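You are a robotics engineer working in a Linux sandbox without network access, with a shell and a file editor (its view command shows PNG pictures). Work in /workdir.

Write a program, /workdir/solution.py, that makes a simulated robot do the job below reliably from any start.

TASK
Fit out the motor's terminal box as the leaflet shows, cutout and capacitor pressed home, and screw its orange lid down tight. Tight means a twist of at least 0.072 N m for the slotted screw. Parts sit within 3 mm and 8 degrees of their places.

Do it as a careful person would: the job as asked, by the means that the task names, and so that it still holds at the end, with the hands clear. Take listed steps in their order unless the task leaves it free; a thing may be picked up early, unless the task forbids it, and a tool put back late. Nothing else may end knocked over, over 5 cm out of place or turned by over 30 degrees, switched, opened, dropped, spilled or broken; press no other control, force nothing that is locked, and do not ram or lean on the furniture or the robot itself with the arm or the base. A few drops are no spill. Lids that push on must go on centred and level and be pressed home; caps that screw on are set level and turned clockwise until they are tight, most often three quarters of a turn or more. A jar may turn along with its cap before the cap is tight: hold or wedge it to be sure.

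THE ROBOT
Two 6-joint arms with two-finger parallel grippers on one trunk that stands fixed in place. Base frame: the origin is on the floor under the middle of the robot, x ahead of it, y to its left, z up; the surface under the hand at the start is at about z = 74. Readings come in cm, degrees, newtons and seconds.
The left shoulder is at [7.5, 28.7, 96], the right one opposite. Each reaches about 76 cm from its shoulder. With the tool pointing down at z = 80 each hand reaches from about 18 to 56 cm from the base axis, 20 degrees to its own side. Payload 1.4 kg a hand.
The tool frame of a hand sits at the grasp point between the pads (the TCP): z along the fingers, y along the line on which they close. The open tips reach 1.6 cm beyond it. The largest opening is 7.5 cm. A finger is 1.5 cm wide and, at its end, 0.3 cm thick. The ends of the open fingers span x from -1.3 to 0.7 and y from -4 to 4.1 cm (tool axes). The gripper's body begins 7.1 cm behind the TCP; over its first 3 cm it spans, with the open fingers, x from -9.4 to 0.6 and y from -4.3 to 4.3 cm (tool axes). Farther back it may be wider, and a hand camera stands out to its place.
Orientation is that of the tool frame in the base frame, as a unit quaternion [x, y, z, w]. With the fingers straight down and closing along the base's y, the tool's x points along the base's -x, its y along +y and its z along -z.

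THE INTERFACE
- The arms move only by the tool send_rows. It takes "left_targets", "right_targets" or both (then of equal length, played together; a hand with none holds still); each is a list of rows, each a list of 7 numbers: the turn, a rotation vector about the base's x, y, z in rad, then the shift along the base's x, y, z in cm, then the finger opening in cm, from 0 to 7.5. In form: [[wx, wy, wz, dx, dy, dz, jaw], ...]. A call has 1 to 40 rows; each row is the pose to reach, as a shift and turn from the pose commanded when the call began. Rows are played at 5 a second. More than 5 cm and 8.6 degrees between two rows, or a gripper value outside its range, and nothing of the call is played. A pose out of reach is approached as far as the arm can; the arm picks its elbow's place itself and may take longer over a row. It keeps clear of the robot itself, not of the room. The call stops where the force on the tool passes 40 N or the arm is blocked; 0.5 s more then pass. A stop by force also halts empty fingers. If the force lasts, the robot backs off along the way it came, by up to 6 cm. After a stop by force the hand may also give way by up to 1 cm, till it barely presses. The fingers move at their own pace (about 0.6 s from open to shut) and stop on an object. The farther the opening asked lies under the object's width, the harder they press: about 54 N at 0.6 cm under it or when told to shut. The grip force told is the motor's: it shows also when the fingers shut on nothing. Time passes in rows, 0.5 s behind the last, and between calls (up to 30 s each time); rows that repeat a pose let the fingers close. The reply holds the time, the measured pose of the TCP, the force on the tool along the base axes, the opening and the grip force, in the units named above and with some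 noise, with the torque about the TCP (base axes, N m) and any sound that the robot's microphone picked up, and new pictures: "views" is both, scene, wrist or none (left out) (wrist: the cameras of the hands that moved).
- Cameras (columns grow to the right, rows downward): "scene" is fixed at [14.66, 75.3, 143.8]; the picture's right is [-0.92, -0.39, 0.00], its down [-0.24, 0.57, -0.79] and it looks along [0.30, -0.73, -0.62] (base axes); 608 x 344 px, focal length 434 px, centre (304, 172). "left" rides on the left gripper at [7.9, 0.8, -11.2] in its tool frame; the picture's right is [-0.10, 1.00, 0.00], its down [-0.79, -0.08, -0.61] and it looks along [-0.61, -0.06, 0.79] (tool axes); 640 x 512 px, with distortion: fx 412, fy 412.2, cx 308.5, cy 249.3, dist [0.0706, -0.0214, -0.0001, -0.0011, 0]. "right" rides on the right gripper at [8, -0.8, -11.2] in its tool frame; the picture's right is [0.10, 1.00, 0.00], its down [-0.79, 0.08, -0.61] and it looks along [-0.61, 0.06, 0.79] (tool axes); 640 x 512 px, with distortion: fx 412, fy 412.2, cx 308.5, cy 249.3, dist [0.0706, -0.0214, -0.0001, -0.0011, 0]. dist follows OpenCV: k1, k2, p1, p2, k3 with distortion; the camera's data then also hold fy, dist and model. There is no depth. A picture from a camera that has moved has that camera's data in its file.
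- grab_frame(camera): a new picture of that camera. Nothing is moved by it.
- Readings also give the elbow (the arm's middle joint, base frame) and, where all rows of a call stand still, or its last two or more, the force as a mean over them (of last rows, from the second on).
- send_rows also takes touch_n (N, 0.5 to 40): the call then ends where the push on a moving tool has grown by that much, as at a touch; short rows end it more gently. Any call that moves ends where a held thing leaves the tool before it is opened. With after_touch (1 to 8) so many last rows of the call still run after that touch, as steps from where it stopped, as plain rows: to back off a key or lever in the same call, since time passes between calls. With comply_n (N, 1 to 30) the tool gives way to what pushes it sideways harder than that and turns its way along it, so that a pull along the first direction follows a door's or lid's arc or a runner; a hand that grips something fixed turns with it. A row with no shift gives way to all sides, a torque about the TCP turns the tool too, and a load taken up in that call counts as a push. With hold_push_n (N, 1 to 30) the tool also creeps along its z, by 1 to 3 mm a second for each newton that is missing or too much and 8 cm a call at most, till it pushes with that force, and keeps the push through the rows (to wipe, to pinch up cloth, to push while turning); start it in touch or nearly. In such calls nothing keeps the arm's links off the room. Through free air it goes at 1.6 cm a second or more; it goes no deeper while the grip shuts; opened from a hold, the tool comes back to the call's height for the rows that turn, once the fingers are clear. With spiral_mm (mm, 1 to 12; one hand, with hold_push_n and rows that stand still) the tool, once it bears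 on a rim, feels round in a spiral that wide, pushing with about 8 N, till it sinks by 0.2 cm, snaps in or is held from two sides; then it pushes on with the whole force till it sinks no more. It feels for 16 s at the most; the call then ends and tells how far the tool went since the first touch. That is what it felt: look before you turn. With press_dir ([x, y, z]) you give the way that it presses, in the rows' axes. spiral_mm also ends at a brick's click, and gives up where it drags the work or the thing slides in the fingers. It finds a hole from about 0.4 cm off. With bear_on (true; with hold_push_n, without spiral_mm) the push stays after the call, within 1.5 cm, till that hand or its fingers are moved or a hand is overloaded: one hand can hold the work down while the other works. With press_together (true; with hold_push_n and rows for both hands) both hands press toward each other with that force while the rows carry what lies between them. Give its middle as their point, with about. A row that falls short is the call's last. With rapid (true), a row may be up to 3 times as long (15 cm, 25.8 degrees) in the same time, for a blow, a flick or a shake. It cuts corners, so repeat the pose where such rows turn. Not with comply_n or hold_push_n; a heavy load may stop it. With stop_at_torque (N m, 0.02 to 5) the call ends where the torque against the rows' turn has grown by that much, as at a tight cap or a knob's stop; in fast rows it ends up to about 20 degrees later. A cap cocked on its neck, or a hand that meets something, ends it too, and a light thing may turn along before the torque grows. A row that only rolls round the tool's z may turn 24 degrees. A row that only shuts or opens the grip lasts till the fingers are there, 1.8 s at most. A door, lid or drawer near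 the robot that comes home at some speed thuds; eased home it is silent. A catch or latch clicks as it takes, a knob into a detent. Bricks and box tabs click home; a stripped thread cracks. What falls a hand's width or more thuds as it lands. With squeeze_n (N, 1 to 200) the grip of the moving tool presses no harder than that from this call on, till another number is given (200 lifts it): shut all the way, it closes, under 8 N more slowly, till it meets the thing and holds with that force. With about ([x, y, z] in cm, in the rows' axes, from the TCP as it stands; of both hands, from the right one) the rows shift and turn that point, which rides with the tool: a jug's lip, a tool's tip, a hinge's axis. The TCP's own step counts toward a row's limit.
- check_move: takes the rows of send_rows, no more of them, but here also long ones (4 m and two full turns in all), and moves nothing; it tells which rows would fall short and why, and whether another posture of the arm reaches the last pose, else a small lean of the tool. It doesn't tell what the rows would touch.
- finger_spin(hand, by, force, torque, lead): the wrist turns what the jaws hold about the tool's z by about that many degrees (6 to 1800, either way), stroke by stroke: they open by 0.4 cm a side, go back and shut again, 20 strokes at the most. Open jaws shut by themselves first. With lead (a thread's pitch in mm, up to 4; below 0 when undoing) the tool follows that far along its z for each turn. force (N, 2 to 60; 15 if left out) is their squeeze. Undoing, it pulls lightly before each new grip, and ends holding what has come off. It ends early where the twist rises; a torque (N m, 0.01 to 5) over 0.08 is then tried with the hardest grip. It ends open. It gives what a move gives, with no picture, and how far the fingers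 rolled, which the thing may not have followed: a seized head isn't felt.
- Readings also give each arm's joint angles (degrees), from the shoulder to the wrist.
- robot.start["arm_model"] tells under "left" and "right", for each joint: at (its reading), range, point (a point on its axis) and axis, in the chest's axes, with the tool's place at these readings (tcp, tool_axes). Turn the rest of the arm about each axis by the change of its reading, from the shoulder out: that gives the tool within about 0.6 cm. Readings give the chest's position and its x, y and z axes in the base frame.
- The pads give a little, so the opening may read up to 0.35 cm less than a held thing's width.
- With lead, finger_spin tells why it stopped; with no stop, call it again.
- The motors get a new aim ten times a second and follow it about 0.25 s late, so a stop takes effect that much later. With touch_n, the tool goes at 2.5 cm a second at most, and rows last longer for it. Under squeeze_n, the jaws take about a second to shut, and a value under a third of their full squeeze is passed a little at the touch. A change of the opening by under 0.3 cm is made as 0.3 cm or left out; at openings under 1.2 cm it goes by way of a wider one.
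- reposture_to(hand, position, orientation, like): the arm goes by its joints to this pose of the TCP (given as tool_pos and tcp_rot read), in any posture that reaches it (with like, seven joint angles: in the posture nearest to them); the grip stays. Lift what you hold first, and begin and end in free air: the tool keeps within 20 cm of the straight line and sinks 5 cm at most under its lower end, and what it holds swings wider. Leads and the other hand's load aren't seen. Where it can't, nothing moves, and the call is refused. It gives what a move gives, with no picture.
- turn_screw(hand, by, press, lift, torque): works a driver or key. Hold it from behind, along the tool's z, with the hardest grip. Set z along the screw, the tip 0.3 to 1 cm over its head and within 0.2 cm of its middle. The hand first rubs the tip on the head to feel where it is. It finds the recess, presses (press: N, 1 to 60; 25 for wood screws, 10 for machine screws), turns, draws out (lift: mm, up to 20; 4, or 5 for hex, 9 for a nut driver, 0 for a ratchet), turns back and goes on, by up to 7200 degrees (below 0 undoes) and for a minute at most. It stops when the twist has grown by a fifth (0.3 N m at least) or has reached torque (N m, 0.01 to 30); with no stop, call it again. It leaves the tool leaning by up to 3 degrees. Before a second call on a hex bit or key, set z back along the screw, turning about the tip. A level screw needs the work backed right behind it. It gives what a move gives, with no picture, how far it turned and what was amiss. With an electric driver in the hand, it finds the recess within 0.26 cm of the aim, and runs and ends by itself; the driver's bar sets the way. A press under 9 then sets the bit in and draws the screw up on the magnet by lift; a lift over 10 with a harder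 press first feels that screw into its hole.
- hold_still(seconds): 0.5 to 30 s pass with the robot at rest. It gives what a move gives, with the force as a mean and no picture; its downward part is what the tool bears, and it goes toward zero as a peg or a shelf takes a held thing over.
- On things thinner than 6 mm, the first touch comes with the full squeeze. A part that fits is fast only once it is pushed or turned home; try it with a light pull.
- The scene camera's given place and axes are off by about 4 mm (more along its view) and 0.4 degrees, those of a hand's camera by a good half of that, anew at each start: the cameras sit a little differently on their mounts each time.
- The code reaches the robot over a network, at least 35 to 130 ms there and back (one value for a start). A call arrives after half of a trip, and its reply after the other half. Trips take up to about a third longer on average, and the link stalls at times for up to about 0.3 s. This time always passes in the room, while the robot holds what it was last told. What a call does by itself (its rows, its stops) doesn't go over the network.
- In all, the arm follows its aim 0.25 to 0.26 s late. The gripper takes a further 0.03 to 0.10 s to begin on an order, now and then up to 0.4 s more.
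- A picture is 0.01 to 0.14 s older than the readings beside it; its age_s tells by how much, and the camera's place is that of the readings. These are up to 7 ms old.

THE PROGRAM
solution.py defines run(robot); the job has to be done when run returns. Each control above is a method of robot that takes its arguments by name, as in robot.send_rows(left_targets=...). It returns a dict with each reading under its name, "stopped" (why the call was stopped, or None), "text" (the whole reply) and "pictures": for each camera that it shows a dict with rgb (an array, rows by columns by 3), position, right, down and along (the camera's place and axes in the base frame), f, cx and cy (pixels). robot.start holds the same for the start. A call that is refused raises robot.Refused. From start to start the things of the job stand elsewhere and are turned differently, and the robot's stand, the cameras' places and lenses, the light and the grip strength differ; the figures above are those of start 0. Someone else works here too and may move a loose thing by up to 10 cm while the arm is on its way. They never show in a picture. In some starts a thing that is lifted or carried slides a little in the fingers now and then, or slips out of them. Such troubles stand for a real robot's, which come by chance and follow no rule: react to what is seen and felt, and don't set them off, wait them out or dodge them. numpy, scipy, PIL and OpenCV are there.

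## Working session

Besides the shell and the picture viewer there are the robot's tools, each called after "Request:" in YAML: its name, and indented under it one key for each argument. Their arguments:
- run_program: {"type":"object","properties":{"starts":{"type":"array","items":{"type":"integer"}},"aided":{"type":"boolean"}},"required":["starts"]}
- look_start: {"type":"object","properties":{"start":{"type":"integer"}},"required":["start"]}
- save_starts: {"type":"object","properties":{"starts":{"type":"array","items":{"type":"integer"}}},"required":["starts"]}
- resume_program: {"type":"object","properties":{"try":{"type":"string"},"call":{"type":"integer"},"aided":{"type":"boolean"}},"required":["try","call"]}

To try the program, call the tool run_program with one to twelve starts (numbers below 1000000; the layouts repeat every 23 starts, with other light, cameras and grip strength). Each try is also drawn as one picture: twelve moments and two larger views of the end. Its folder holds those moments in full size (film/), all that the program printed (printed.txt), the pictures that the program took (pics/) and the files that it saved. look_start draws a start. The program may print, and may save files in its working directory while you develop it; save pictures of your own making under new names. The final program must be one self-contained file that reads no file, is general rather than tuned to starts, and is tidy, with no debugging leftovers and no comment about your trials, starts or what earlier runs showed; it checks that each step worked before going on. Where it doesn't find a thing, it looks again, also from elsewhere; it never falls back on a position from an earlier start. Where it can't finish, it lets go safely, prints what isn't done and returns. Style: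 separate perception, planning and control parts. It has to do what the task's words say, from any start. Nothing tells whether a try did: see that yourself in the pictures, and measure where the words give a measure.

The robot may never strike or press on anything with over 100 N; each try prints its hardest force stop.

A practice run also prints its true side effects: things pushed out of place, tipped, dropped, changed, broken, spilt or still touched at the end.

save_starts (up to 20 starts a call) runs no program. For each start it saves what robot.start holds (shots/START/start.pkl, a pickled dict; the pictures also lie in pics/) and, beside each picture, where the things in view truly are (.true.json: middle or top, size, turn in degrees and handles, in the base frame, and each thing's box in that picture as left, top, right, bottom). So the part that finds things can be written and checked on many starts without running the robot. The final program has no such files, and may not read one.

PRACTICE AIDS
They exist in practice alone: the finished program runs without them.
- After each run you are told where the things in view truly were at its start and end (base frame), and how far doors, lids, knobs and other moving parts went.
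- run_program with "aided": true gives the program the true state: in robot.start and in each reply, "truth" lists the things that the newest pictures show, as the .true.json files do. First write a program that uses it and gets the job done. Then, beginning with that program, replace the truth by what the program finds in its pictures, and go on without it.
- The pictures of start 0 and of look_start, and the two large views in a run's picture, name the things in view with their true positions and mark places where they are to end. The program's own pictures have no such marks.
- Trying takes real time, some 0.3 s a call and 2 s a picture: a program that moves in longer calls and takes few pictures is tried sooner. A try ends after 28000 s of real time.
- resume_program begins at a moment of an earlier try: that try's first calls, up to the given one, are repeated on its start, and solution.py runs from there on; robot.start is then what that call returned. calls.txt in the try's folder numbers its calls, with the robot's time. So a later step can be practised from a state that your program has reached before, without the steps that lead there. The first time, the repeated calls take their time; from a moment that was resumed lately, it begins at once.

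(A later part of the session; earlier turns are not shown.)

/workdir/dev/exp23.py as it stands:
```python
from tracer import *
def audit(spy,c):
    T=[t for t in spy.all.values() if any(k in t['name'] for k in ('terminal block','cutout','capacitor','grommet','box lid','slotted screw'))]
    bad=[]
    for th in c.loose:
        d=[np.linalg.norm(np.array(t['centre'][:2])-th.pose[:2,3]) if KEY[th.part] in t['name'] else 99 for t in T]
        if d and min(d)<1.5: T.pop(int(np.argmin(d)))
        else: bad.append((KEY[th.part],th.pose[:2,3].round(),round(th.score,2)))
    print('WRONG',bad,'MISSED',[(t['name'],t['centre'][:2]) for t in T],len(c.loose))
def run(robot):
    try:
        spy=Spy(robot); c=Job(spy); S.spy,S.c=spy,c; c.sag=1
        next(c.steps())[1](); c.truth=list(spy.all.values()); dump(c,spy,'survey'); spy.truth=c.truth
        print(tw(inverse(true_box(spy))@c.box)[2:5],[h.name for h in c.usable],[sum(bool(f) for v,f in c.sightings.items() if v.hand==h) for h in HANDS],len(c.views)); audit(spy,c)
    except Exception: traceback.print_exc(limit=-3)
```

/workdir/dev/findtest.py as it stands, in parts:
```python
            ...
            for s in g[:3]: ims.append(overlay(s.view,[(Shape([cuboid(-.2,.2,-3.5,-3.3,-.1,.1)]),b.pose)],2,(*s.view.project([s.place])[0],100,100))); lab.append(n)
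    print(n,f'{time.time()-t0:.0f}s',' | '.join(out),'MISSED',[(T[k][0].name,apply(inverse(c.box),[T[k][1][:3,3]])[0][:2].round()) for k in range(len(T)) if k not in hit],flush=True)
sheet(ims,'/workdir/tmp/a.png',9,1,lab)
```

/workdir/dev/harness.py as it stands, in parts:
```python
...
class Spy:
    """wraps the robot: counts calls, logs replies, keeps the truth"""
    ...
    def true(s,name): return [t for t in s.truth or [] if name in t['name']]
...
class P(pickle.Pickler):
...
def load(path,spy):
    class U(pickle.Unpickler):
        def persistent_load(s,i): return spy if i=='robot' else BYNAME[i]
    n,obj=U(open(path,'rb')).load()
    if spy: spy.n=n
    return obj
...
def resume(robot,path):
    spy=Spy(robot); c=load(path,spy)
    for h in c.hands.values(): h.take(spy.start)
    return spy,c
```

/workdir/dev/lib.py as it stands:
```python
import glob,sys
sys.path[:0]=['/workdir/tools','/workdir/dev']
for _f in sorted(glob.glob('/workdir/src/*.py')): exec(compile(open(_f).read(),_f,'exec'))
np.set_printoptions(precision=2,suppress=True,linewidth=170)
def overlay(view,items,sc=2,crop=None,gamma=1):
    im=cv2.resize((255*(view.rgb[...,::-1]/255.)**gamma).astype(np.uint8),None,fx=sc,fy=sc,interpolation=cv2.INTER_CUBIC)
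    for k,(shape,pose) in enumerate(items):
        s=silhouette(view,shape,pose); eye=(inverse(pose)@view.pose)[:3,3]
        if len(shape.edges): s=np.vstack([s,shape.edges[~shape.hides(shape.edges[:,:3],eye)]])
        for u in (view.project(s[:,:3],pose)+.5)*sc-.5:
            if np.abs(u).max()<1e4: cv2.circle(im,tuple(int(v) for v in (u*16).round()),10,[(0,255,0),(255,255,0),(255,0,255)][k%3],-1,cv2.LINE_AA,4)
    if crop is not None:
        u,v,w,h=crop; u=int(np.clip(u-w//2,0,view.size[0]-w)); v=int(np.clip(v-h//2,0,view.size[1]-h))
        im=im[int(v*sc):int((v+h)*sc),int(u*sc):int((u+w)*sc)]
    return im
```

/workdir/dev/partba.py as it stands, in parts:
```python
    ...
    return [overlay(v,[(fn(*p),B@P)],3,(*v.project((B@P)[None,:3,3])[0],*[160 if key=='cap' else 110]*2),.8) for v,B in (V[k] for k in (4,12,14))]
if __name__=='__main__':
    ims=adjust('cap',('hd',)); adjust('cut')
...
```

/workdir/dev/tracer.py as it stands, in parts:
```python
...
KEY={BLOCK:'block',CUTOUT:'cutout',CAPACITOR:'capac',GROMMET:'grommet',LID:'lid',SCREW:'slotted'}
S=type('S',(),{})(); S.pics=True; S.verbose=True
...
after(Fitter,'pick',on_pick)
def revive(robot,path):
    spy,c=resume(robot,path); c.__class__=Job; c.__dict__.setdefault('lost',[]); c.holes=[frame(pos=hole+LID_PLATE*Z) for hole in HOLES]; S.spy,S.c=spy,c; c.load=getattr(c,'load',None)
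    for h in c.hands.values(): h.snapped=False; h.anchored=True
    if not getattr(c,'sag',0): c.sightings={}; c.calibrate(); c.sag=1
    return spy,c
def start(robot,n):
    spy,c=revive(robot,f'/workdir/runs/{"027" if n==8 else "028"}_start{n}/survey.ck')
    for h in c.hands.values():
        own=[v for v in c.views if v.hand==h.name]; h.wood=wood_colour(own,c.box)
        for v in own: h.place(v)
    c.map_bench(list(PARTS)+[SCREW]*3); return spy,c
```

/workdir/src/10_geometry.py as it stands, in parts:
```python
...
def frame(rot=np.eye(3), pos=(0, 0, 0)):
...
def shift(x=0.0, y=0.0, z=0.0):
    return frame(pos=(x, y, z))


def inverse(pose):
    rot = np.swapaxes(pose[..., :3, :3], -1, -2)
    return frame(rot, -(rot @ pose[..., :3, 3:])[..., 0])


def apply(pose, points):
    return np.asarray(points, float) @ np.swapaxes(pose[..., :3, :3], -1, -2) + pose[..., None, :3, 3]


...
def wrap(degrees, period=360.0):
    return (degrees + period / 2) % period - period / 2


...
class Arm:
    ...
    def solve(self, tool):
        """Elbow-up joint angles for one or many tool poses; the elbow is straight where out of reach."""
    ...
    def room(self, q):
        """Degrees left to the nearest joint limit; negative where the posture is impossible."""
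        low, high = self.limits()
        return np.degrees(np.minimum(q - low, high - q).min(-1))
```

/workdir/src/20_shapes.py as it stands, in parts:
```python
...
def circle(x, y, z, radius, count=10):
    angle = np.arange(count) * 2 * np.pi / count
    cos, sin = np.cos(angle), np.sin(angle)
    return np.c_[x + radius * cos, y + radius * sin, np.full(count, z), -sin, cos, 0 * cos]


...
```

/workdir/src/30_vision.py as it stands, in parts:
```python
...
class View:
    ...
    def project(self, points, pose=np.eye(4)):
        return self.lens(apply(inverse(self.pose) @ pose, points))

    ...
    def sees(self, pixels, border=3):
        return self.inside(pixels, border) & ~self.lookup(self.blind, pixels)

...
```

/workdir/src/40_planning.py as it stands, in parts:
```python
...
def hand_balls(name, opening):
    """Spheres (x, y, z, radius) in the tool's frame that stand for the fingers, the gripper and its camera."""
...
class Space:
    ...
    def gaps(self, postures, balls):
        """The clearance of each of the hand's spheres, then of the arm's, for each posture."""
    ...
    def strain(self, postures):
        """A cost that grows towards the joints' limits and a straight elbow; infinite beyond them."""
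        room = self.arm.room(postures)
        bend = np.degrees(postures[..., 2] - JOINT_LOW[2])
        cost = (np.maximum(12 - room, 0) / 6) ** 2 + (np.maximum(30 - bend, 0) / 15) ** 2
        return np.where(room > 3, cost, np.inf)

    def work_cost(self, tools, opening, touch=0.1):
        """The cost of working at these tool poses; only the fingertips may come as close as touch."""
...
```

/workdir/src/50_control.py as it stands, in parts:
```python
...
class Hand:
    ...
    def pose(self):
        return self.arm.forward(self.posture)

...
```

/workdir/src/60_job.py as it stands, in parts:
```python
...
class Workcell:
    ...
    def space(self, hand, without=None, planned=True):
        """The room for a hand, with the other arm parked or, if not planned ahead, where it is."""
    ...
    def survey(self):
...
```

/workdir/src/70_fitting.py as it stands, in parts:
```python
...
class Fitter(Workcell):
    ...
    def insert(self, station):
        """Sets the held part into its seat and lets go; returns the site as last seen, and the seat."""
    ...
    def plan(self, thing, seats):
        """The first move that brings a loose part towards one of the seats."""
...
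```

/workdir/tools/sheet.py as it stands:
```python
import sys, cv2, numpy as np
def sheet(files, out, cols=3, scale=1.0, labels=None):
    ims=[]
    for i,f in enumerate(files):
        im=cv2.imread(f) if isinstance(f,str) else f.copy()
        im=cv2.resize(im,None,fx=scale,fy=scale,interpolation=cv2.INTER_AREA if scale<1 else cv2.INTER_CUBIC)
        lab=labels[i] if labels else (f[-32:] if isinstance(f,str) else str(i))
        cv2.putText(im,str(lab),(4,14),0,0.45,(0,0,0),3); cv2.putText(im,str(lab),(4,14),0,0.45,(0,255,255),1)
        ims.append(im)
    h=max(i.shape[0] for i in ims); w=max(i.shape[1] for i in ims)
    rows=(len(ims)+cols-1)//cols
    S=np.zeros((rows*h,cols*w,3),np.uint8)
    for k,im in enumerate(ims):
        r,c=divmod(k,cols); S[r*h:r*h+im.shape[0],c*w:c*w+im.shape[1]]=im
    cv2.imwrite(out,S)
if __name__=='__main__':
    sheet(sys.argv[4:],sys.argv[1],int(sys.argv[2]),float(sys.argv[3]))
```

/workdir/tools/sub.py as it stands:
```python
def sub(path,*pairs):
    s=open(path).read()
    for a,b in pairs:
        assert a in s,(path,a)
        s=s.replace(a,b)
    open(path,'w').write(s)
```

```bash
cd /workdir; cat >> dev/harness.py <<'E'
def checkpoints():
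    import glob,re
    out=[]
    for p in sorted(glob.glob('/workdir/runs/*/printed.txt'),reverse=True):
        if int(p.split('/')[-2][:3])>=53:
            for name,n,t in re.findall(r'CHECKPOINT (\S+) call (\d+) t=([\d.]+)',open(p).read()):
                if os.path.exists(p[:-11]+name+'.ck'): out.append((p.split('/')[-2],name,int(n),float(t)))
    return out
def surveyed(n):
    r=[c for c in checkpoints() if c[0].endswith(f'_start{n}') and c[1]=='survey'][0]; return load(f'/workdir/runs/{r[0]}/survey.ck',None)
def matching(robot):
    for r,name,n,t in sorted(checkpoints(),key=lambda c:abs(c[3]-robot.start['time']))[:6]:
        c=load(f'/workdir/runs/{r}/{name}.ck',None)
        if all(np.allclose(h.reply[k+'_tool_pos'],robot.start[k+'_tool_pos'],atol=.4) for k,h in c.hands.items()): return f'/workdir/runs/{r}/{name}.ck'
E
python - <<'E'
import sys; sys.path.insert(0,'tools')
from sub import sub
s=open('dev/tracer.py').read(); i=s.index('def revive')
s=s[:i]+'''def revive(robot):
    if robot.start['time']<1: spy=Spy(robot); c=Job(spy); c.done=0
    else: spy,c=resume(robot,matching(robot)); c.__dict__.setdefault('done',1)
    c.holes=Job(spy).holes
    for k,v in Job(spy).__dict__.items(): c.__dict__.setdefault(k,v)
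    S.spy,S.c=spy,c
    return spy,c
def truth(part):
    m=[t for t in [*getattr(S.c,'truth',[]),*S.spy.all.values()] if 'motor' in t['name']][-1]; B=frame(rz(m['yaw']+90),[*m['centre'][:2],88.6])@shift(0,.9,0)
    return [(*apply(inverse(B),[t['centre']])[0].round(1).tolist(),t['tilt'],wrap(t['yaw']-m['yaw'])) for t in S.spy.true(KEY[part]) if t['centre'][2]>80]
'''
open('dev/tracer.py','w').write(s)
E
cat > dev/plantest.py <<'E'
from harness import *
lean=lambda P:int(np.degrees(np.arccos(-P[2,2]))*(1 if P[2,0]>0 else -1))
if __name__=='__main__':
  for s in eval(sys.argv[1]):
    c=surveyed(s); out=[]; t0=time.time(); holes=list(c.holes)
    for th in sorted(c.loose,key=lambda t:PARTS.index(t.part)):
        part=th.part; seats=[h@t for h in holes for t in SCREW.seats] if part is SCREW else part.seats; tag=part.name.split()[-1][:3]
        try:
            mv=c.plan(th,seats)
            if not mv.final or c.clutter.slack or mv.cost>14: out.append(f"{tag}:{mv.hand[0]}{'' if mv.final else '*'}{lean(th.pose@mv.tool)} c{mv.cost:.0f}"+(f' s{c.clutter.slack}' if c.clutter.slack else ''))
        except Missing: out.append(tag+f':NONE{th.pose[:2,3].round()}')
        c.loose.remove(th); c.clutter.slack=0
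        if part is SCREW: holes.pop(0)
        else: c.placed.append((part,part.seats[0]))
    print(s,f'{time.time()-t0:.0f}s',' | '.join(out),flush=True)
E
(python dev/plantest.py 'range(0,23,2)' > tmp/p0.txt 2>&1 & python dev/plantest.py 'range(1,23,2)' > tmp/p1.txt 2>&1; wait); cat tmp/p0.txt tmp/p1.txt | sort -n; python -c "
import sys; sys.path.insert(0,'dev')
from harness import *
print(sorted((int(r.split('start')[1]),r[:3],n) for r,_,n,t in checkpoints()))"
```

```text
0 24s blo:r*-35 c14 | cut:l*5 c21 | cap:r*5 c25 | lid:r-50 c18 | scr:r*-44 c23 | scr:l*24 c18
1 14s cap:l*-35 c18 | gro:l*5 c9 | lid:r*-5 c12
2 46s blo:l15 c7 s30.0 | cut:l*10 c9 | scr:l36 c12 s30.0 | scr:l*14 c14 | scr:NONE[19. 35.] | scr:l*1 c14
3 19s blo:l*-35 c14 | cut:l*40 c12 s0.7 | cap:NONE[66. 15.] | lid:l-50 c18
4 16s cut:l-50 c19 | cap:l*5 c16 | gro:l*-5 c12 | scr:r*-1 c16
5 17s cap:r*-45 c21 | scr:r*1 c13 | scr:r*29 c16 | scr:r*-14 c16
6 17s scr:l*4 c13 | scr:r*-14 c15 | scr:NONE[65. -5.] | scr:r*4 c17
7 15s cut:l*15 c10 | cap:l*-12 c12 | lid:r*-45 c34 s1.5 | scr:r*14 c14 | scr:r*-39 c20 | scr:l*-19 c18
8 13s cap:l*5 c17 | gro:NONE[60.  2.] | lid:NONE[ 61. -17.] | scr:r*19 c14 | scr:r*-9 c17
9 13s cut:r*0 c10 | cap:l*-5 c15 | scr:NONE[ 64. -14.]
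10 24s scr:r*-29 c18 s1.5 | scr:r*19 c18
11 36s gro:NONE[ 17. -27.] | scr:r*-1 c13 | scr:r*4 c13 s30.0 | scr:NONE[ 54. -32.] | scr:NONE[ 18. -36.]
12 15s blo:l*-20 c17 s0.7 | cut:l*0 c11 | scr:l*24 c15 | scr:r*-4 c14 | scr:NONE[ 65. -29.]
13 16s blo:l*-30 c15 s30.0 | cap:l*-30 c19 | scr:NONE[ 61. -18.] | scr:r*-44 c22 s1.5
14 24s blo:r*25 c12 | cap:r*-15 c12 | scr:r*14 c14 | scr:r*9 c14 | scr:r*1 c15 s0.7
15 16s cap:l*5 c16 | gro:r*40 c15 | lid:r30 c11 s30.0 | scr:l*-39 c19 | scr:l*29 c16 | scr:l*-1 c16 | scr:l*1 c16
16 18s blo:r*30 c14 | scr:r*1 c13 | scr:r*9 c15 s0.7
17 12s cap:l*0 c16 | gro:l*5 c10 | lid:NONE[ 66. -29.] | scr:l*9 c14 | scr:r*1 c16
18 27s blo:l-10 c6 s30.0 | lid:r*-30 c18 s0.7 | scr:l*-1 c14 | scr:l*9 c14 s30.0 | scr:r*19 c15
19 8s cap:NONE[52. 32.] | lid:NONE[ 65. -17.] | scr:l*-34 c21
20 17s blo:l*-35 c15 | cap:l*5 c16 | gro:NONE[60. -4.] | lid:r-40 c12 s30.0 | scr:r*19 c15 | scr:r*-1 c18 s1.5
21 22s blo:l*15 c12 | gro:NONE[61. -1.] | lid:r*-10 c17 | scr:l*9 c16 s0.7 | scr:l*-9 c15 s0.7 | scr:r*-46 c21 s30.0
22 34s cut:r*25 c10 | scr:r*1 c13 s30.0 | scr:r*19 c15 | scr:r*-4 c14
[(0, '054', 63), (1, '054', 64), (2, '054', 62), (3, '054', 69), (4, '053', 63), (5, '054', 69), (6, '053', 68), (7, '054', 70), (8, '053', 64), (9, '053', 63), (10, '054', 66), (11, '054', 62), (12, '054', 64), (13, '054', 64), (14, '055', 67), (15, '055', 65), (16, '055', 67), (17, '055', 64), (18, '055', 64), (19, '055', 66), (20, '055', 63), (21, '055', 65), (22, '055', 62)]
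```

```bash
cd /workdir; cat > dev/hard.py <<'E'
from harness import *
CASES=[(2,19,35),(3,66,15),(6,65,-5),(8,60,2),(8,61,-17),(9,64,-14),(11,17,-27),(11,54,-32),(11,18,-36),(12,65,-29),(13,61,-18),(17,66,-29),(19,52,32),(19,65,-17),(20,60,-4),(21,61,-1)]
if __name__=='__main__':
  R=Rotation.random(120000,random_state=1).as_matrix(); R=R[R[:,2,2]<-.2]
  for s,x,y in CASES:
    c=surveyed(s); th=min(c.loose,key=lambda t:np.hypot(t.pose[0,3]-x,t.pose[1,3]-y)); c.loose=[t for t in c.loose if PARTS.index(t.part)>=PARTS.index(th.part)]
    op={SCREW:2,LID:7.5,CAPACITOR:4.2}.get(th.part,3); tips=np.array([(a,b*(op/2+.25),1.5) for a in(-.52,.57) for b in(-1,1)])
    T=frame(R,th.pose[:3,3]-R@(0,0,1.2)); low=apply(T,tips)[...,2].min(1); T[:,2,3]+=np.maximum(74.2+.8*(th.part is LID)-low,0); out=[]
    for h in c.hands.values():
      for c.clutter.slack in (0,30):
        sp=c.space(h,th); ok=np.isfinite(sp.strain(sp.arm.solve(T))); n=ok.sum(); cost=sp.work_cost(T[ok],op,0) if n else np.zeros(0); F=T[ok][np.isfinite(cost)]
        beta=np.degrees(np.arcsin(np.abs(F[:,2,1]))); lean=np.degrees(np.arccos(-F[:,2,2]))
        if len(F): k=beta.argmin(); out.append(f'{h.name[0]}{c.clutter.slack} {n}/{len(F)} bmin {beta[k]:.0f} lean {lean[k]:.0f} n<15:{(beta<15).sum()} n<30:{(beta<30).sum()}')
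        else: out.append(f'{h.name[0]}{c.clutter.slack} {n}/0')
    print(s,th.part.name,th.pose[:2,3].round(1),' | '.join(o for o in out if not o.endswith(' 0/0')),flush=True)
E
python dev/hard.py
```

```text
2 screw [19.1 34.6] l0 27744/539 bmin 0 lean 37 n<15:59 n<30:264 | l30 27744/1132 bmin 0 lean 37 n<15:122 n<30:447 | r0 5683/94 bmin 21 lean 52 n<15:0 n<30:6 | r30 5683/95 bmin 21 lean 52 n<15:0 n<30:6
3 capacitor [65.5 15.2] l0 8203/78 bmin 9 lean 38 n<15:7 n<30:78 | l30 8203/166 bmin 0 lean 49 n<15:54 n<30:166 | r0 1534/0 | r30 1534/1 bmin 60 lean 70 n<15:0 n<30:0
6 screw [65.1 -4.8] l0 5003/2 bmin 0 lean 48 n<15:2 n<30:2 | l30 5003/3 bmin 0 lean 48 n<15:3 n<30:3 | r0 6504/0 | r30 6504/21 bmin 0 lean 43 n<15:17 n<30:21
8 grommet [60.   2.1] l0 8766/0 | l30 8766/0 | r0 7035/0 | r30 7035/0
8 lid [ 61.5 -16.5] l0 2623/133 bmin 20 lean 58 n<15:0 n<30:8 | l30 2623/210 bmin 20 lean 58 n<15:0 n<30:8 | r0 10168/3405 bmin 0 lean 49 n<15:643 n<30:1659 | r30 10168/5382 bmin 0 lean 49 n<15:1009 n<30:2558
9 screw [ 64.  -14.1] l0 1797/0 | l30 1797/0 | r0 9559/0 | r30 9559/839 bmin 0 lean 48 n<15:364 n<30:592
11 grommet [ 17.4 -27. ] l0 10263/0 | l30 10263/201 bmin 25 lean 52 n<15:0 n<30:6 | r0 27667/132 bmin 4 lean 41 n<15:6 n<30:11 | r30 27667/773 bmin 4 lean 41 n<15:28 n<30:140
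11 screw [ 54.  -32.5] r0 15202/0 | r30 15202/982 bmin 0 lean 48 n<15:593 n<30:815
11 screw [ 17.6 -36.4] l0 5207/0 | l30 5207/38 bmin 43 lean 57 n<15:0 n<30:0 | r0 27640/1 bmin 54 lean 56 n<15:0 n<30:0 | r30 27640/1363 bmin 5 lean 38 n<15:21 n<30:154
12 screw [ 65.4 -28.6] r0 9075/1421 bmin 0 lean 39 n<15:296 n<30:846 | r30 9075/4394 bmin 0 lean 30 n<15:713 n<30:2027
13 screw [ 61.5 -18.4] l0 2155/0 | l30 2155/0 | r0 10517/411 bmin 0 lean 41 n<15:47 n<30:124 | r30 10517/3173 bmin 0 lean 39 n<15:869 n<30:1973
17 lid [ 66.5 -29. ] r0 8971/2176 bmin 0 lean 30 n<15:420 n<30:1183 | r30 8971/6041 bmin 0 lean 30 n<15:807 n<30:2364
19 capacitor [52.5 31.6] l0 15385/7629 bmin 0 lean 49 n<15:2707 n<30:4925 | l30 15385/9141 bmin 0 lean 49 n<15:3390 n<30:5846
19 lid [ 65.1 -17.5] l0 338/2 bmin 63 lean 65 n<15:0 n<30:0 | l30 338/2 bmin 63 lean 65 n<15:0 n<30:0 | r0 9048/4668 bmin 0 lean 49 n<15:711 n<30:2026 | r30 9048/4848 bmin 0 lean 49 n<15:733 n<30:2070
20 grommet [59.8 -4.5] l0 6392/0 | l30 6392/0 | r0 9606/64 bmin 35 lean 45 n<15:0 n<30:0 | r30 9606/859 bmin 0 lean 47 n<15:110 n<30:332
21 grommet [60.8 -0.6] l0 8289/0 | l30 8289/0 | r0 8046/0 | r30 8046/104 bmin 6 lean 37 n<15:2 n<30:19
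```

```bash
cd /workdir; cat > dev/showmap.py <<'E'
from harness import *
from sheet import sheet
def mapimg(c,sc=4):
    K=c.clutter; H=(K.field==0).sum(2); im=np.zeros(H.shape+(3,),np.uint8); im[K.top]=(90,110,130); im[K.bare>0]=(150,190,210)
    im[H>0]=cv2.applyColorMap((H*9).astype(np.uint8),cv2.COLORMAP_JET)[H>0]; im[K.known]=im[K.known]//2+60
    im=cv2.resize(im[::-1,::-1],None,fx=sc,fy=sc,interpolation=cv2.INTER_NEAREST); n=len(H)
    px=lambda p:(int((n-.5-(p[1]-K.cells[0,0,1]))*sc),int((n-.5-(p[0]-K.cells[0,0,0]))*sc))
    for t in getattr(c,'truth',[]):
        r=cv2.boxPoints(((0,0),tuple(t['size'][:2]),t['yaw']))+t['centre'][:2]; cv2.polylines(im,[np.array([px(p) for p in r])],True,(255,255,255) if any(k in t['name'] for k in('leaflet','driver','motor')) else (0,0,0),1)
    for b in ARM_BASE.values(): cv2.circle(im,px(b),5,(0,255,0),-1)
    return im
if __name__=='__main__': sheet([mapimg(surveyed(s)) for s in eval(sys.argv[1])],'tmp/a.png',3)
E
python dev/showmap.py '[6,9,11,20,21,8]'; python - <<'E'
import sys; sys.path.insert(0,'/workdir/dev')
from harness import *
c=surveyed(6); print([t for t in c.truth if 'leaflet' in t['name'] or 'motor' in t['name'] or 'driver' in t['name']])
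E
```

```text
Traceback (most recent call last):
  File "<stdin>", line 3, in <module>
AttributeError: 'Job' object has no attribute 'truth'
```

View /workdir/tmp/a.png

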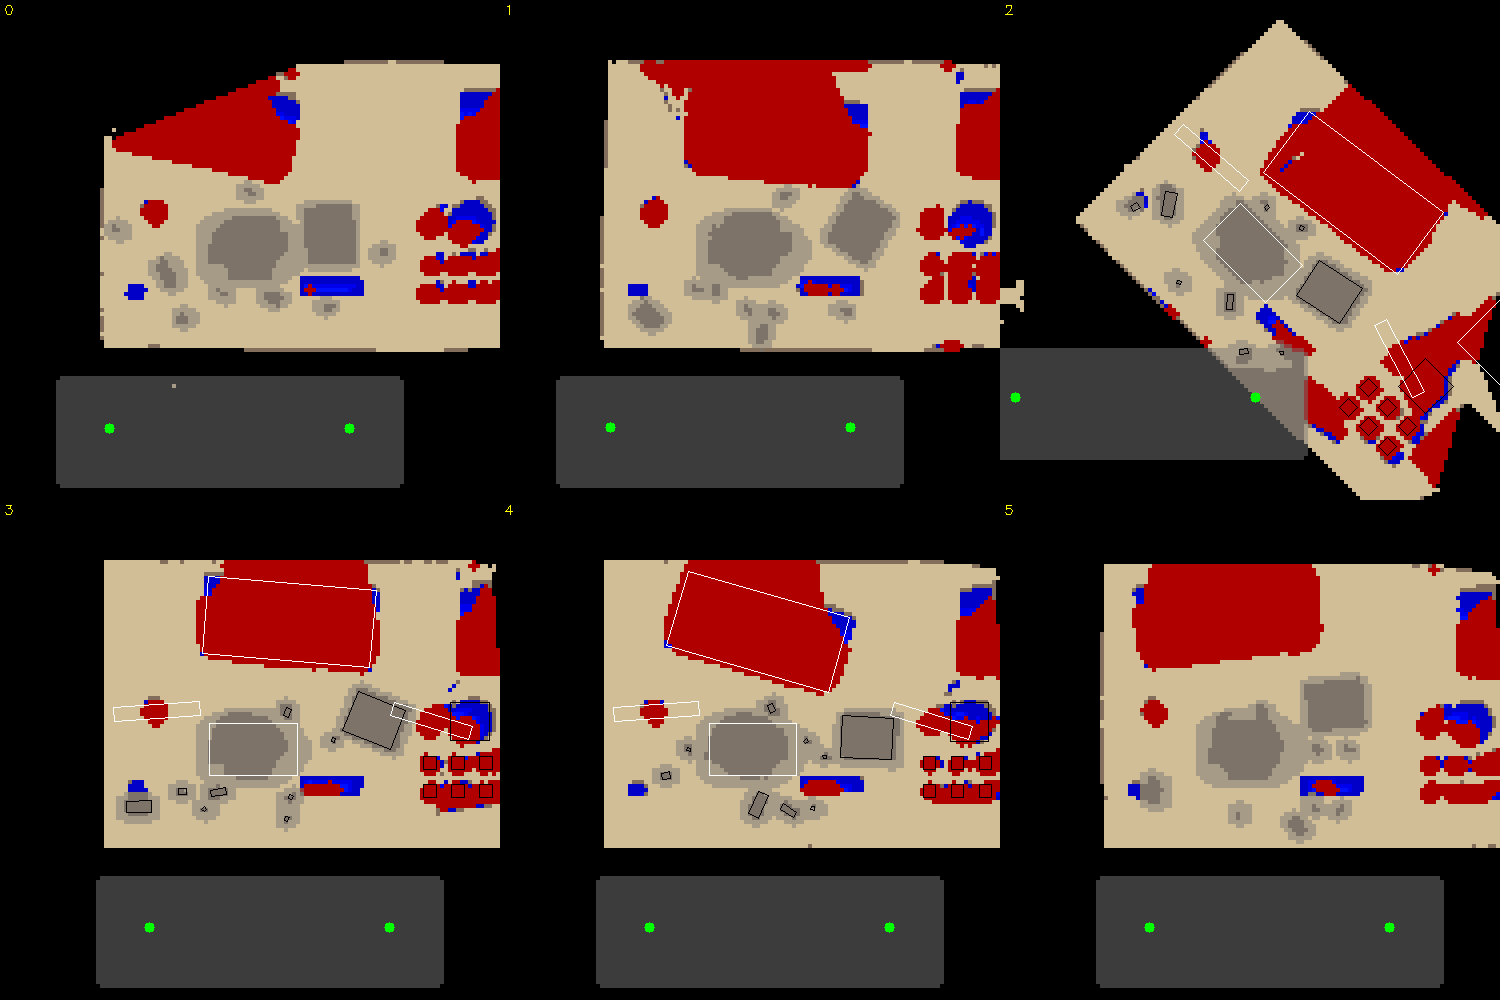

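```bash
cd /workdir; cat > dev/hard2.py <<'E'
from harness import *
R=Rotation.random(400000,random_state=1).as_matrix(); R=R[R[:,2,2]<-.1]
for s,x,y in [(8,60,2),(21,61,-1),(6,65,-5),(11,18,-36)]:
    c=surveyed(s); th=min(c.loose,key=lambda t:np.hypot(t.pose[0,3]-x,t.pose[1,3]-y)); c.loose=[t for t in c.loose if PARTS.index(t.part)>=PARTS.index(th.part)]
    op={SCREW:2}.get(th.part,3); tips=np.array([(a,b*(op/2+.25),1.5) for a in(-.52,.57) for b in(-1,1)]); c.clutter.slack=30
    T=frame(R,th.pose[:3,3]+(0,0,0 if th.part is SCREW else .4)-R@(0,0,1.2)); low=apply(T,tips)[...,2].min(1); T[:,2,3]+=np.maximum(74.1-low,0)
    for h in c.hands.values():
        sp=c.space(h,th); Q=sp.arm.solve(T); ok=sp.arm.room(Q)>2; Q=Q[ok]; F=T[ok]; B=hand_balls(h.name,op); B=B[B[:,2]<0]
        if not len(Q): continue
        G=np.vstack([sp.gaps(Q[k:k+2000],B) for k in range(0,len(Q),2000)]); beta=np.degrees(np.arcsin(np.abs(F[:,2,1])))
        for bm in (15,35,90):
            m=np.where(beta<bm,G.min(1),-9); k=m.argmax(); o=np.argsort(G[k])[:40]; names=[(str(B[j,:3].round(0)) if j<len(B) else f'arm{j-len(B)}')+f'{G[k,j]:.1f}' for j in o[:3]]
            print(s,h.name,'b<',bm,'clear %.2f'%m[k],'beta %.0f'%beta[k],'d',F[k,:3,2],'q',np.degrees(Q[k]).round(),*names)
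for s in (0,1,5,11,20,21):
    c=surveyed(s); print([(t['size'],t['foot_top_z'],t['tilt']) for t in c.truth if 'leaflet' in t['name']])
E
python dev/hard2.py
```

```text
8 left b< 15 clear -1.14 beta 14 d [ 0.08 -0.77 -0.64] q [-17.  81.  29.  44. -45. -37.] [-0. -3. -8.]-1.1 [-1. -3. -6.]-0.5 [-1. -3. -5.]-0.1
8 left b< 35 clear -0.66 beta 27 d [ 0.09 -0.82 -0.56] q [-15.  84.  28.  41. -50. -21.] [-0. -3. -8.]-0.7 [  9.   1. -12.]-0.6 [  5.   0. -12.]-0.1
8 left b< 90 clear -0.66 beta 27 d [ 0.09 -0.82 -0.56] q [-15.  84.  28.  41. -50. -21.] [-0. -3. -8.]-0.7 [  9.   1. -12.]-0.6 [  5.   0. -12.]-0.1
8 right b< 15 clear -0.63 beta 14 d [ 0.15  0.63 -0.76] q [  18.   88.   26.   43.   33. -107.] [  9.  -1. -12.]-0.6 [-1. -3. -5.]-0.6 [-1. -3. -6.]-0.3
8 right b< 35 clear -0.28 beta 33 d [ 0.19  0.82 -0.54] q [19. 88. 23. 29. 46.  1.] [-1.  3. -6.]-0.3 [-1.  3. -5.]0.0 [  9.  -1. -12.]0.3
8 right b< 90 clear 0.81 beta 54 d [ 0.19  0.88 -0.44] q [ 17.  90.  26.  19.  52. -25.] [ 0. -2. -1.]0.8 [-1.  3. -6.]0.9 [ 0. -2. -2.]0.9
21 left b< 15 clear -0.52 beta 15 d [ 0.07 -0.79 -0.6 ] q [-19.  85.  24.  43. -47. -35.] [-0. -3. -8.]-0.5 [  9.   1. -12.]0.2 [-1. -3. -6.]0.2
21 left b< 35 clear -0.47 beta 19 d [ 0.08 -0.81 -0.57] q [-18.  84.  28.  38. -48. -29.] [-0. -3. -8.]-0.5 [  9.   1. -12.]-0.2 [-1. -3. -6.]0.3
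21 left b< 90 clear -0.47 beta 19 d [ 0.08 -0.81 -0.57] q [-18.  84.  28.  38. -48. -29.] [-0. -3. -8.]-0.5 [  9.   1. -12.]-0.2 [-1. -3. -6.]0.3
21 right b< 15 clear 1.06 beta 6 d [ 0.11  0.59 -0.8 ] q [  16.   82.   35.   45.   32. -112.] [-2. -2. -1.]1.1 [  9.  -1. -12.]1.1 [-3. -2. -2.]1.2
21 right b< 35 clear 1.36 beta 35 d [ 0.26  0.66 -0.71] q [ 18.  81.  31.  35.  33. -13.] [-1.  3. -6.]1.4 [-1.  3. -5.]1.4 [ 0. -2. -1.]1.4
21 right b< 90 clear 1.36 beta 35 d [ 0.26  0.66 -0.71] q [ 18.  81.  31.  35.  33. -13.] [-1.  3. -6.]1.4 [-1.  3. -5.]1.4 [ 0. -2. -1.]1.4
6 left b< 15 clear 0.91 beta 14 d [ 0.3  -0.7  -0.64] q [-26.  83.  28.  27. -30. -48.] [-0. -3. -8.]0.9 [-8. -3. -8.]1.0 [-3. -3. -8.]1.1
6 left b< 35 clear 0.91 beta 14 d [ 0.3  -0.7  -0.64] q [-26.  83.  28.  27. -30. -48.] [-0. -3. -8.]0.9 [-8. -3. -8.]1.0 [-3. -3. -8.]1.1
6 left b< 90 clear 0.91 beta 14 d [ 0.3  -0.7  -0.64] q [-26.  83.  28.  27. -30. -48.] [-0. -3. -8.]0.9 [-8. -3. -8.]1.0 [-3. -3. -8.]1.1
6 right b< 15 clear 1.35 beta 11 d [ 0.37  0.63 -0.68] q [16. 85. 25. 33. 30. 18.] [  9.  -1. -12.]1.4 [ 0. -1. -1.]1.5 [-0.  3. -8.]1.5
6 right b< 35 clear 1.35 beta 11 d [ 0.37  0.63 -0.68] q [16. 85. 25. 33. 30. 18.] [  9.  -1. -12.]1.4 [ 0. -1. -1.]1.5 [-0.  3. -8.]1.5
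6 right b< 90 clear 1.35 beta 11 d [ 0.37  0.63 -0.68] q [16. 85. 25. 33. 30. 18.] [  9.  -1. -12.]1.4 [ 0. -1. -1.]1.5 [-0.  3. -8.]1.5
11 left b< 15 clear -0.90 beta 14 d [-0.4  -0.72 -0.56] q [-72.  88.  23.  24. -37. -14.] [  9.   1. -12.]-0.9 [-8. -3. -8.]-0.5 [-6. -3. -8.]-0.5
11 left b< 35 clear 0.41 beta 33 d [-0.3  -0.74 -0.6 ] q [-72.  86.  25.  23. -31.  16.] [-3. -3. -8.]0.4 [-0. -3. -8.]0.6 [ 0.  1. -1.]1.2
11 left b< 90 clear 1.06 beta 43 d [-0.36 -0.76 -0.54] q [-70.  87.  28.  17. -36.  26.] [ 0.  1. -1.]1.1 [-0. -3. -8.]1.2 [ 0.  1. -2.]1.3
11 right b< 15 clear 0.81 beta 12 d [-0.4  -0.34 -0.85] q [ 10.  32. 143.  33. -15.  48.] [-2. -1. -1.]0.8 [-0.  3. -8.]0.8 [-3. -1. -2.]1.0
11 right b< 35 clear 1.56 beta 35 d [-0.57  0.16 -0.8 ] q [-12.  31. 137.  49.   2. 102.] [ 0. -1. -1.]1.6 [-0.  3. -8.]1.6 [-0. -1. -1.]1.6
11 right b< 90 clear 1.56 beta 35 d [-0.57  0.16 -0.8 ] q [-12.  31. 137.  49.   2. 102.] [ 0. -1. -1.]1.6 [-0.  3. -8.]1.6 [-0. -1. -1.]1.6
[([42.0, 19.3, 26.5], [74.0, 100.5], 0)]
[([42.0, 19.3, 26.5], [74.0, 100.5], 0)]
[([42.0, 19.3, 26.5], [74.0, 100.5], 0)]
[([42.0, 19.3, 26.5], [74.0, 100.5], 0), ([42.0, 19.3, 26.5], [74.0, 100.5], 0)]
[([42.0, 19.3, 26.5], [74.0, 100.5], 0)]
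[([42.0, 19.3, 26.5], [74.0, 100.5], 0)]
```

View /workdir/shots/8/pics/000_scene.png

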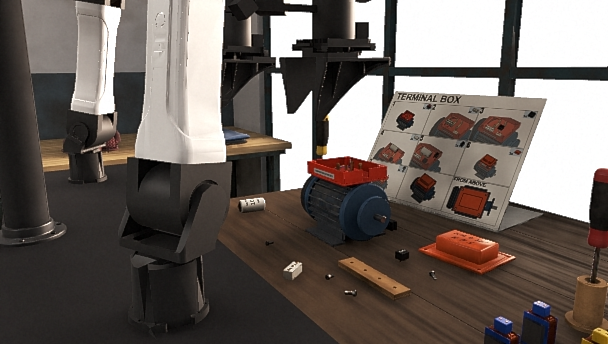

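```bash
cd /workdir; cat > dev/leaf.py <<'E'
from harness import *
from sheet import sheet
ims=[]
for s in (20,21):
    c=surveyed(s); t=[t for t in c.truth if 'leaflet' in t['name']][0]; L=frame(rz(t['yaw']+90),[*t['centre'][:2],74]); print(t['yaw'],t['centre'])
    top=apply(L,[(5,0,22),(-9,0,0)]); vs=sorted(c.views+[c.scene],key=lambda v:-(v.sees(v.project(apply(L,[(5,y,z) for y in(-21,0,21) for z in (10,26)]+[(-9,y,0) for y in(-21,0,21)])))*(apply(inverse(v.pose),top)[0,2]>0)).sum())
    for v in vs[:2]:
        im=v.rgb[...,::-1].copy()
        for d,col in ((12,(0,255,0)),(15.3,(255,0,0)),(18.5,(0,0,255))):
            P=v.project(np.array([(-9.65,-21,0),(-9.65,21,0),(d-9.65,21,26.5),(d-9.65,-21,26.5)]),L); cv2.polylines(im,[P.round().astype(np.int32)],True,col,1)
        ims.append(im[:344,:608])
sheet(ims,'tmp/a.png',2)
E
python dev/leaf.py
```

```text
-95.0 [82.4, -4.8, 87.3]
-106.0 [80.0, 2.8, 87.3]
```

View /workdir/tmp/a.png

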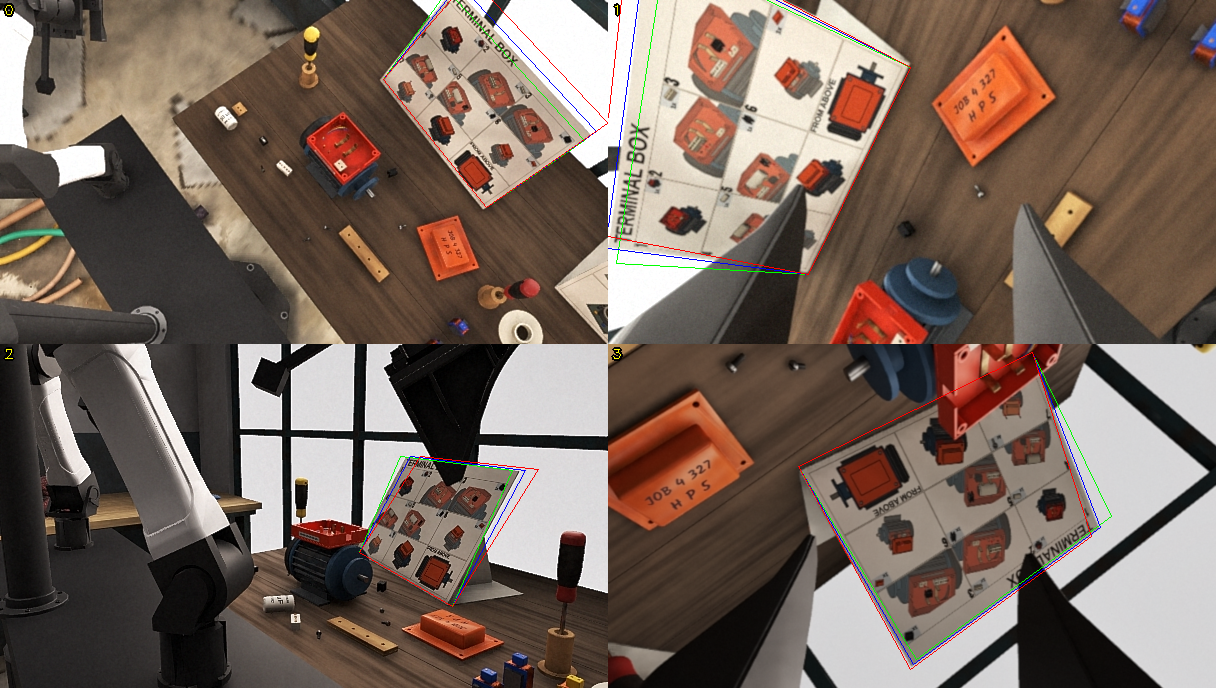

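```bash
cd /workdir; wc -l src/*.py dev/*.py | tail -70; cat solution.py
```

```text
   191 src/10_geometry.py
   187 src/20_shapes.py
    85 src/25_parts.py
   225 src/30_vision.py
   119 src/35_finding.py
   285 src/37_bench.py
   468 src/40_planning.py
   148 src/50_control.py
   229 src/60_job.py
   282 src/70_fitting.py
    94 src/80_steps.py
    37 dev/akin.py
    11 dev/bias.py
    55 dev/boxba.py
    25 dev/boxobs.py
    21 dev/caldbg.py
    73 dev/edge.py
    34 dev/errfit.py
    20 dev/errfit2.py
    70 dev/ex.py
    47 dev/exp1.py
    24 dev/exp10.py
    15 dev/exp11.py
    61 dev/exp12.py
    28 dev/exp13.py
    27 dev/exp14.py
    17 dev/exp15.py
    12 dev/exp16.py
    11 dev/exp17.py
    12 dev/exp18.py
    11 dev/exp19.py
    45 dev/exp2.py
     7 dev/exp20.py
     7 dev/exp21.py
    16 dev/exp22.py
    15 dev/exp23.py
    33 dev/exp3.py
    31 dev/exp4.py
    23 dev/exp5.py
    25 dev/exp6.py
    23 dev/exp7.py
    24 dev/exp8.py
    23 dev/exp9.py
    17 dev/findtest.py
    70 dev/fingerfit.py
    40 dev/fitbox.py
    27 dev/fric.py
    15 dev/hard.py
    15 dev/hard2.py
    62 dev/harness.py
    40 dev/kin.py
    12 dev/leaf.py
    15 dev/lib.py
    48 dev/lidba.py
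    76 dev/measure.py
    15 dev/mounts.py
    47 dev/partba.py
    15 dev/plantest.py
    13 dev/run1.py
    16 dev/s6.py
    51 dev/sag.py
    19 dev/sag2.py
    23 dev/sag3.py
    12 dev/showmap.py
    11 dev/sv.py
    41 dev/tracer.py
    30 dev/vis0.py
  3926 total
import sys; sys.path.insert(0,'/workdir/dev')
from exp23 import run
```

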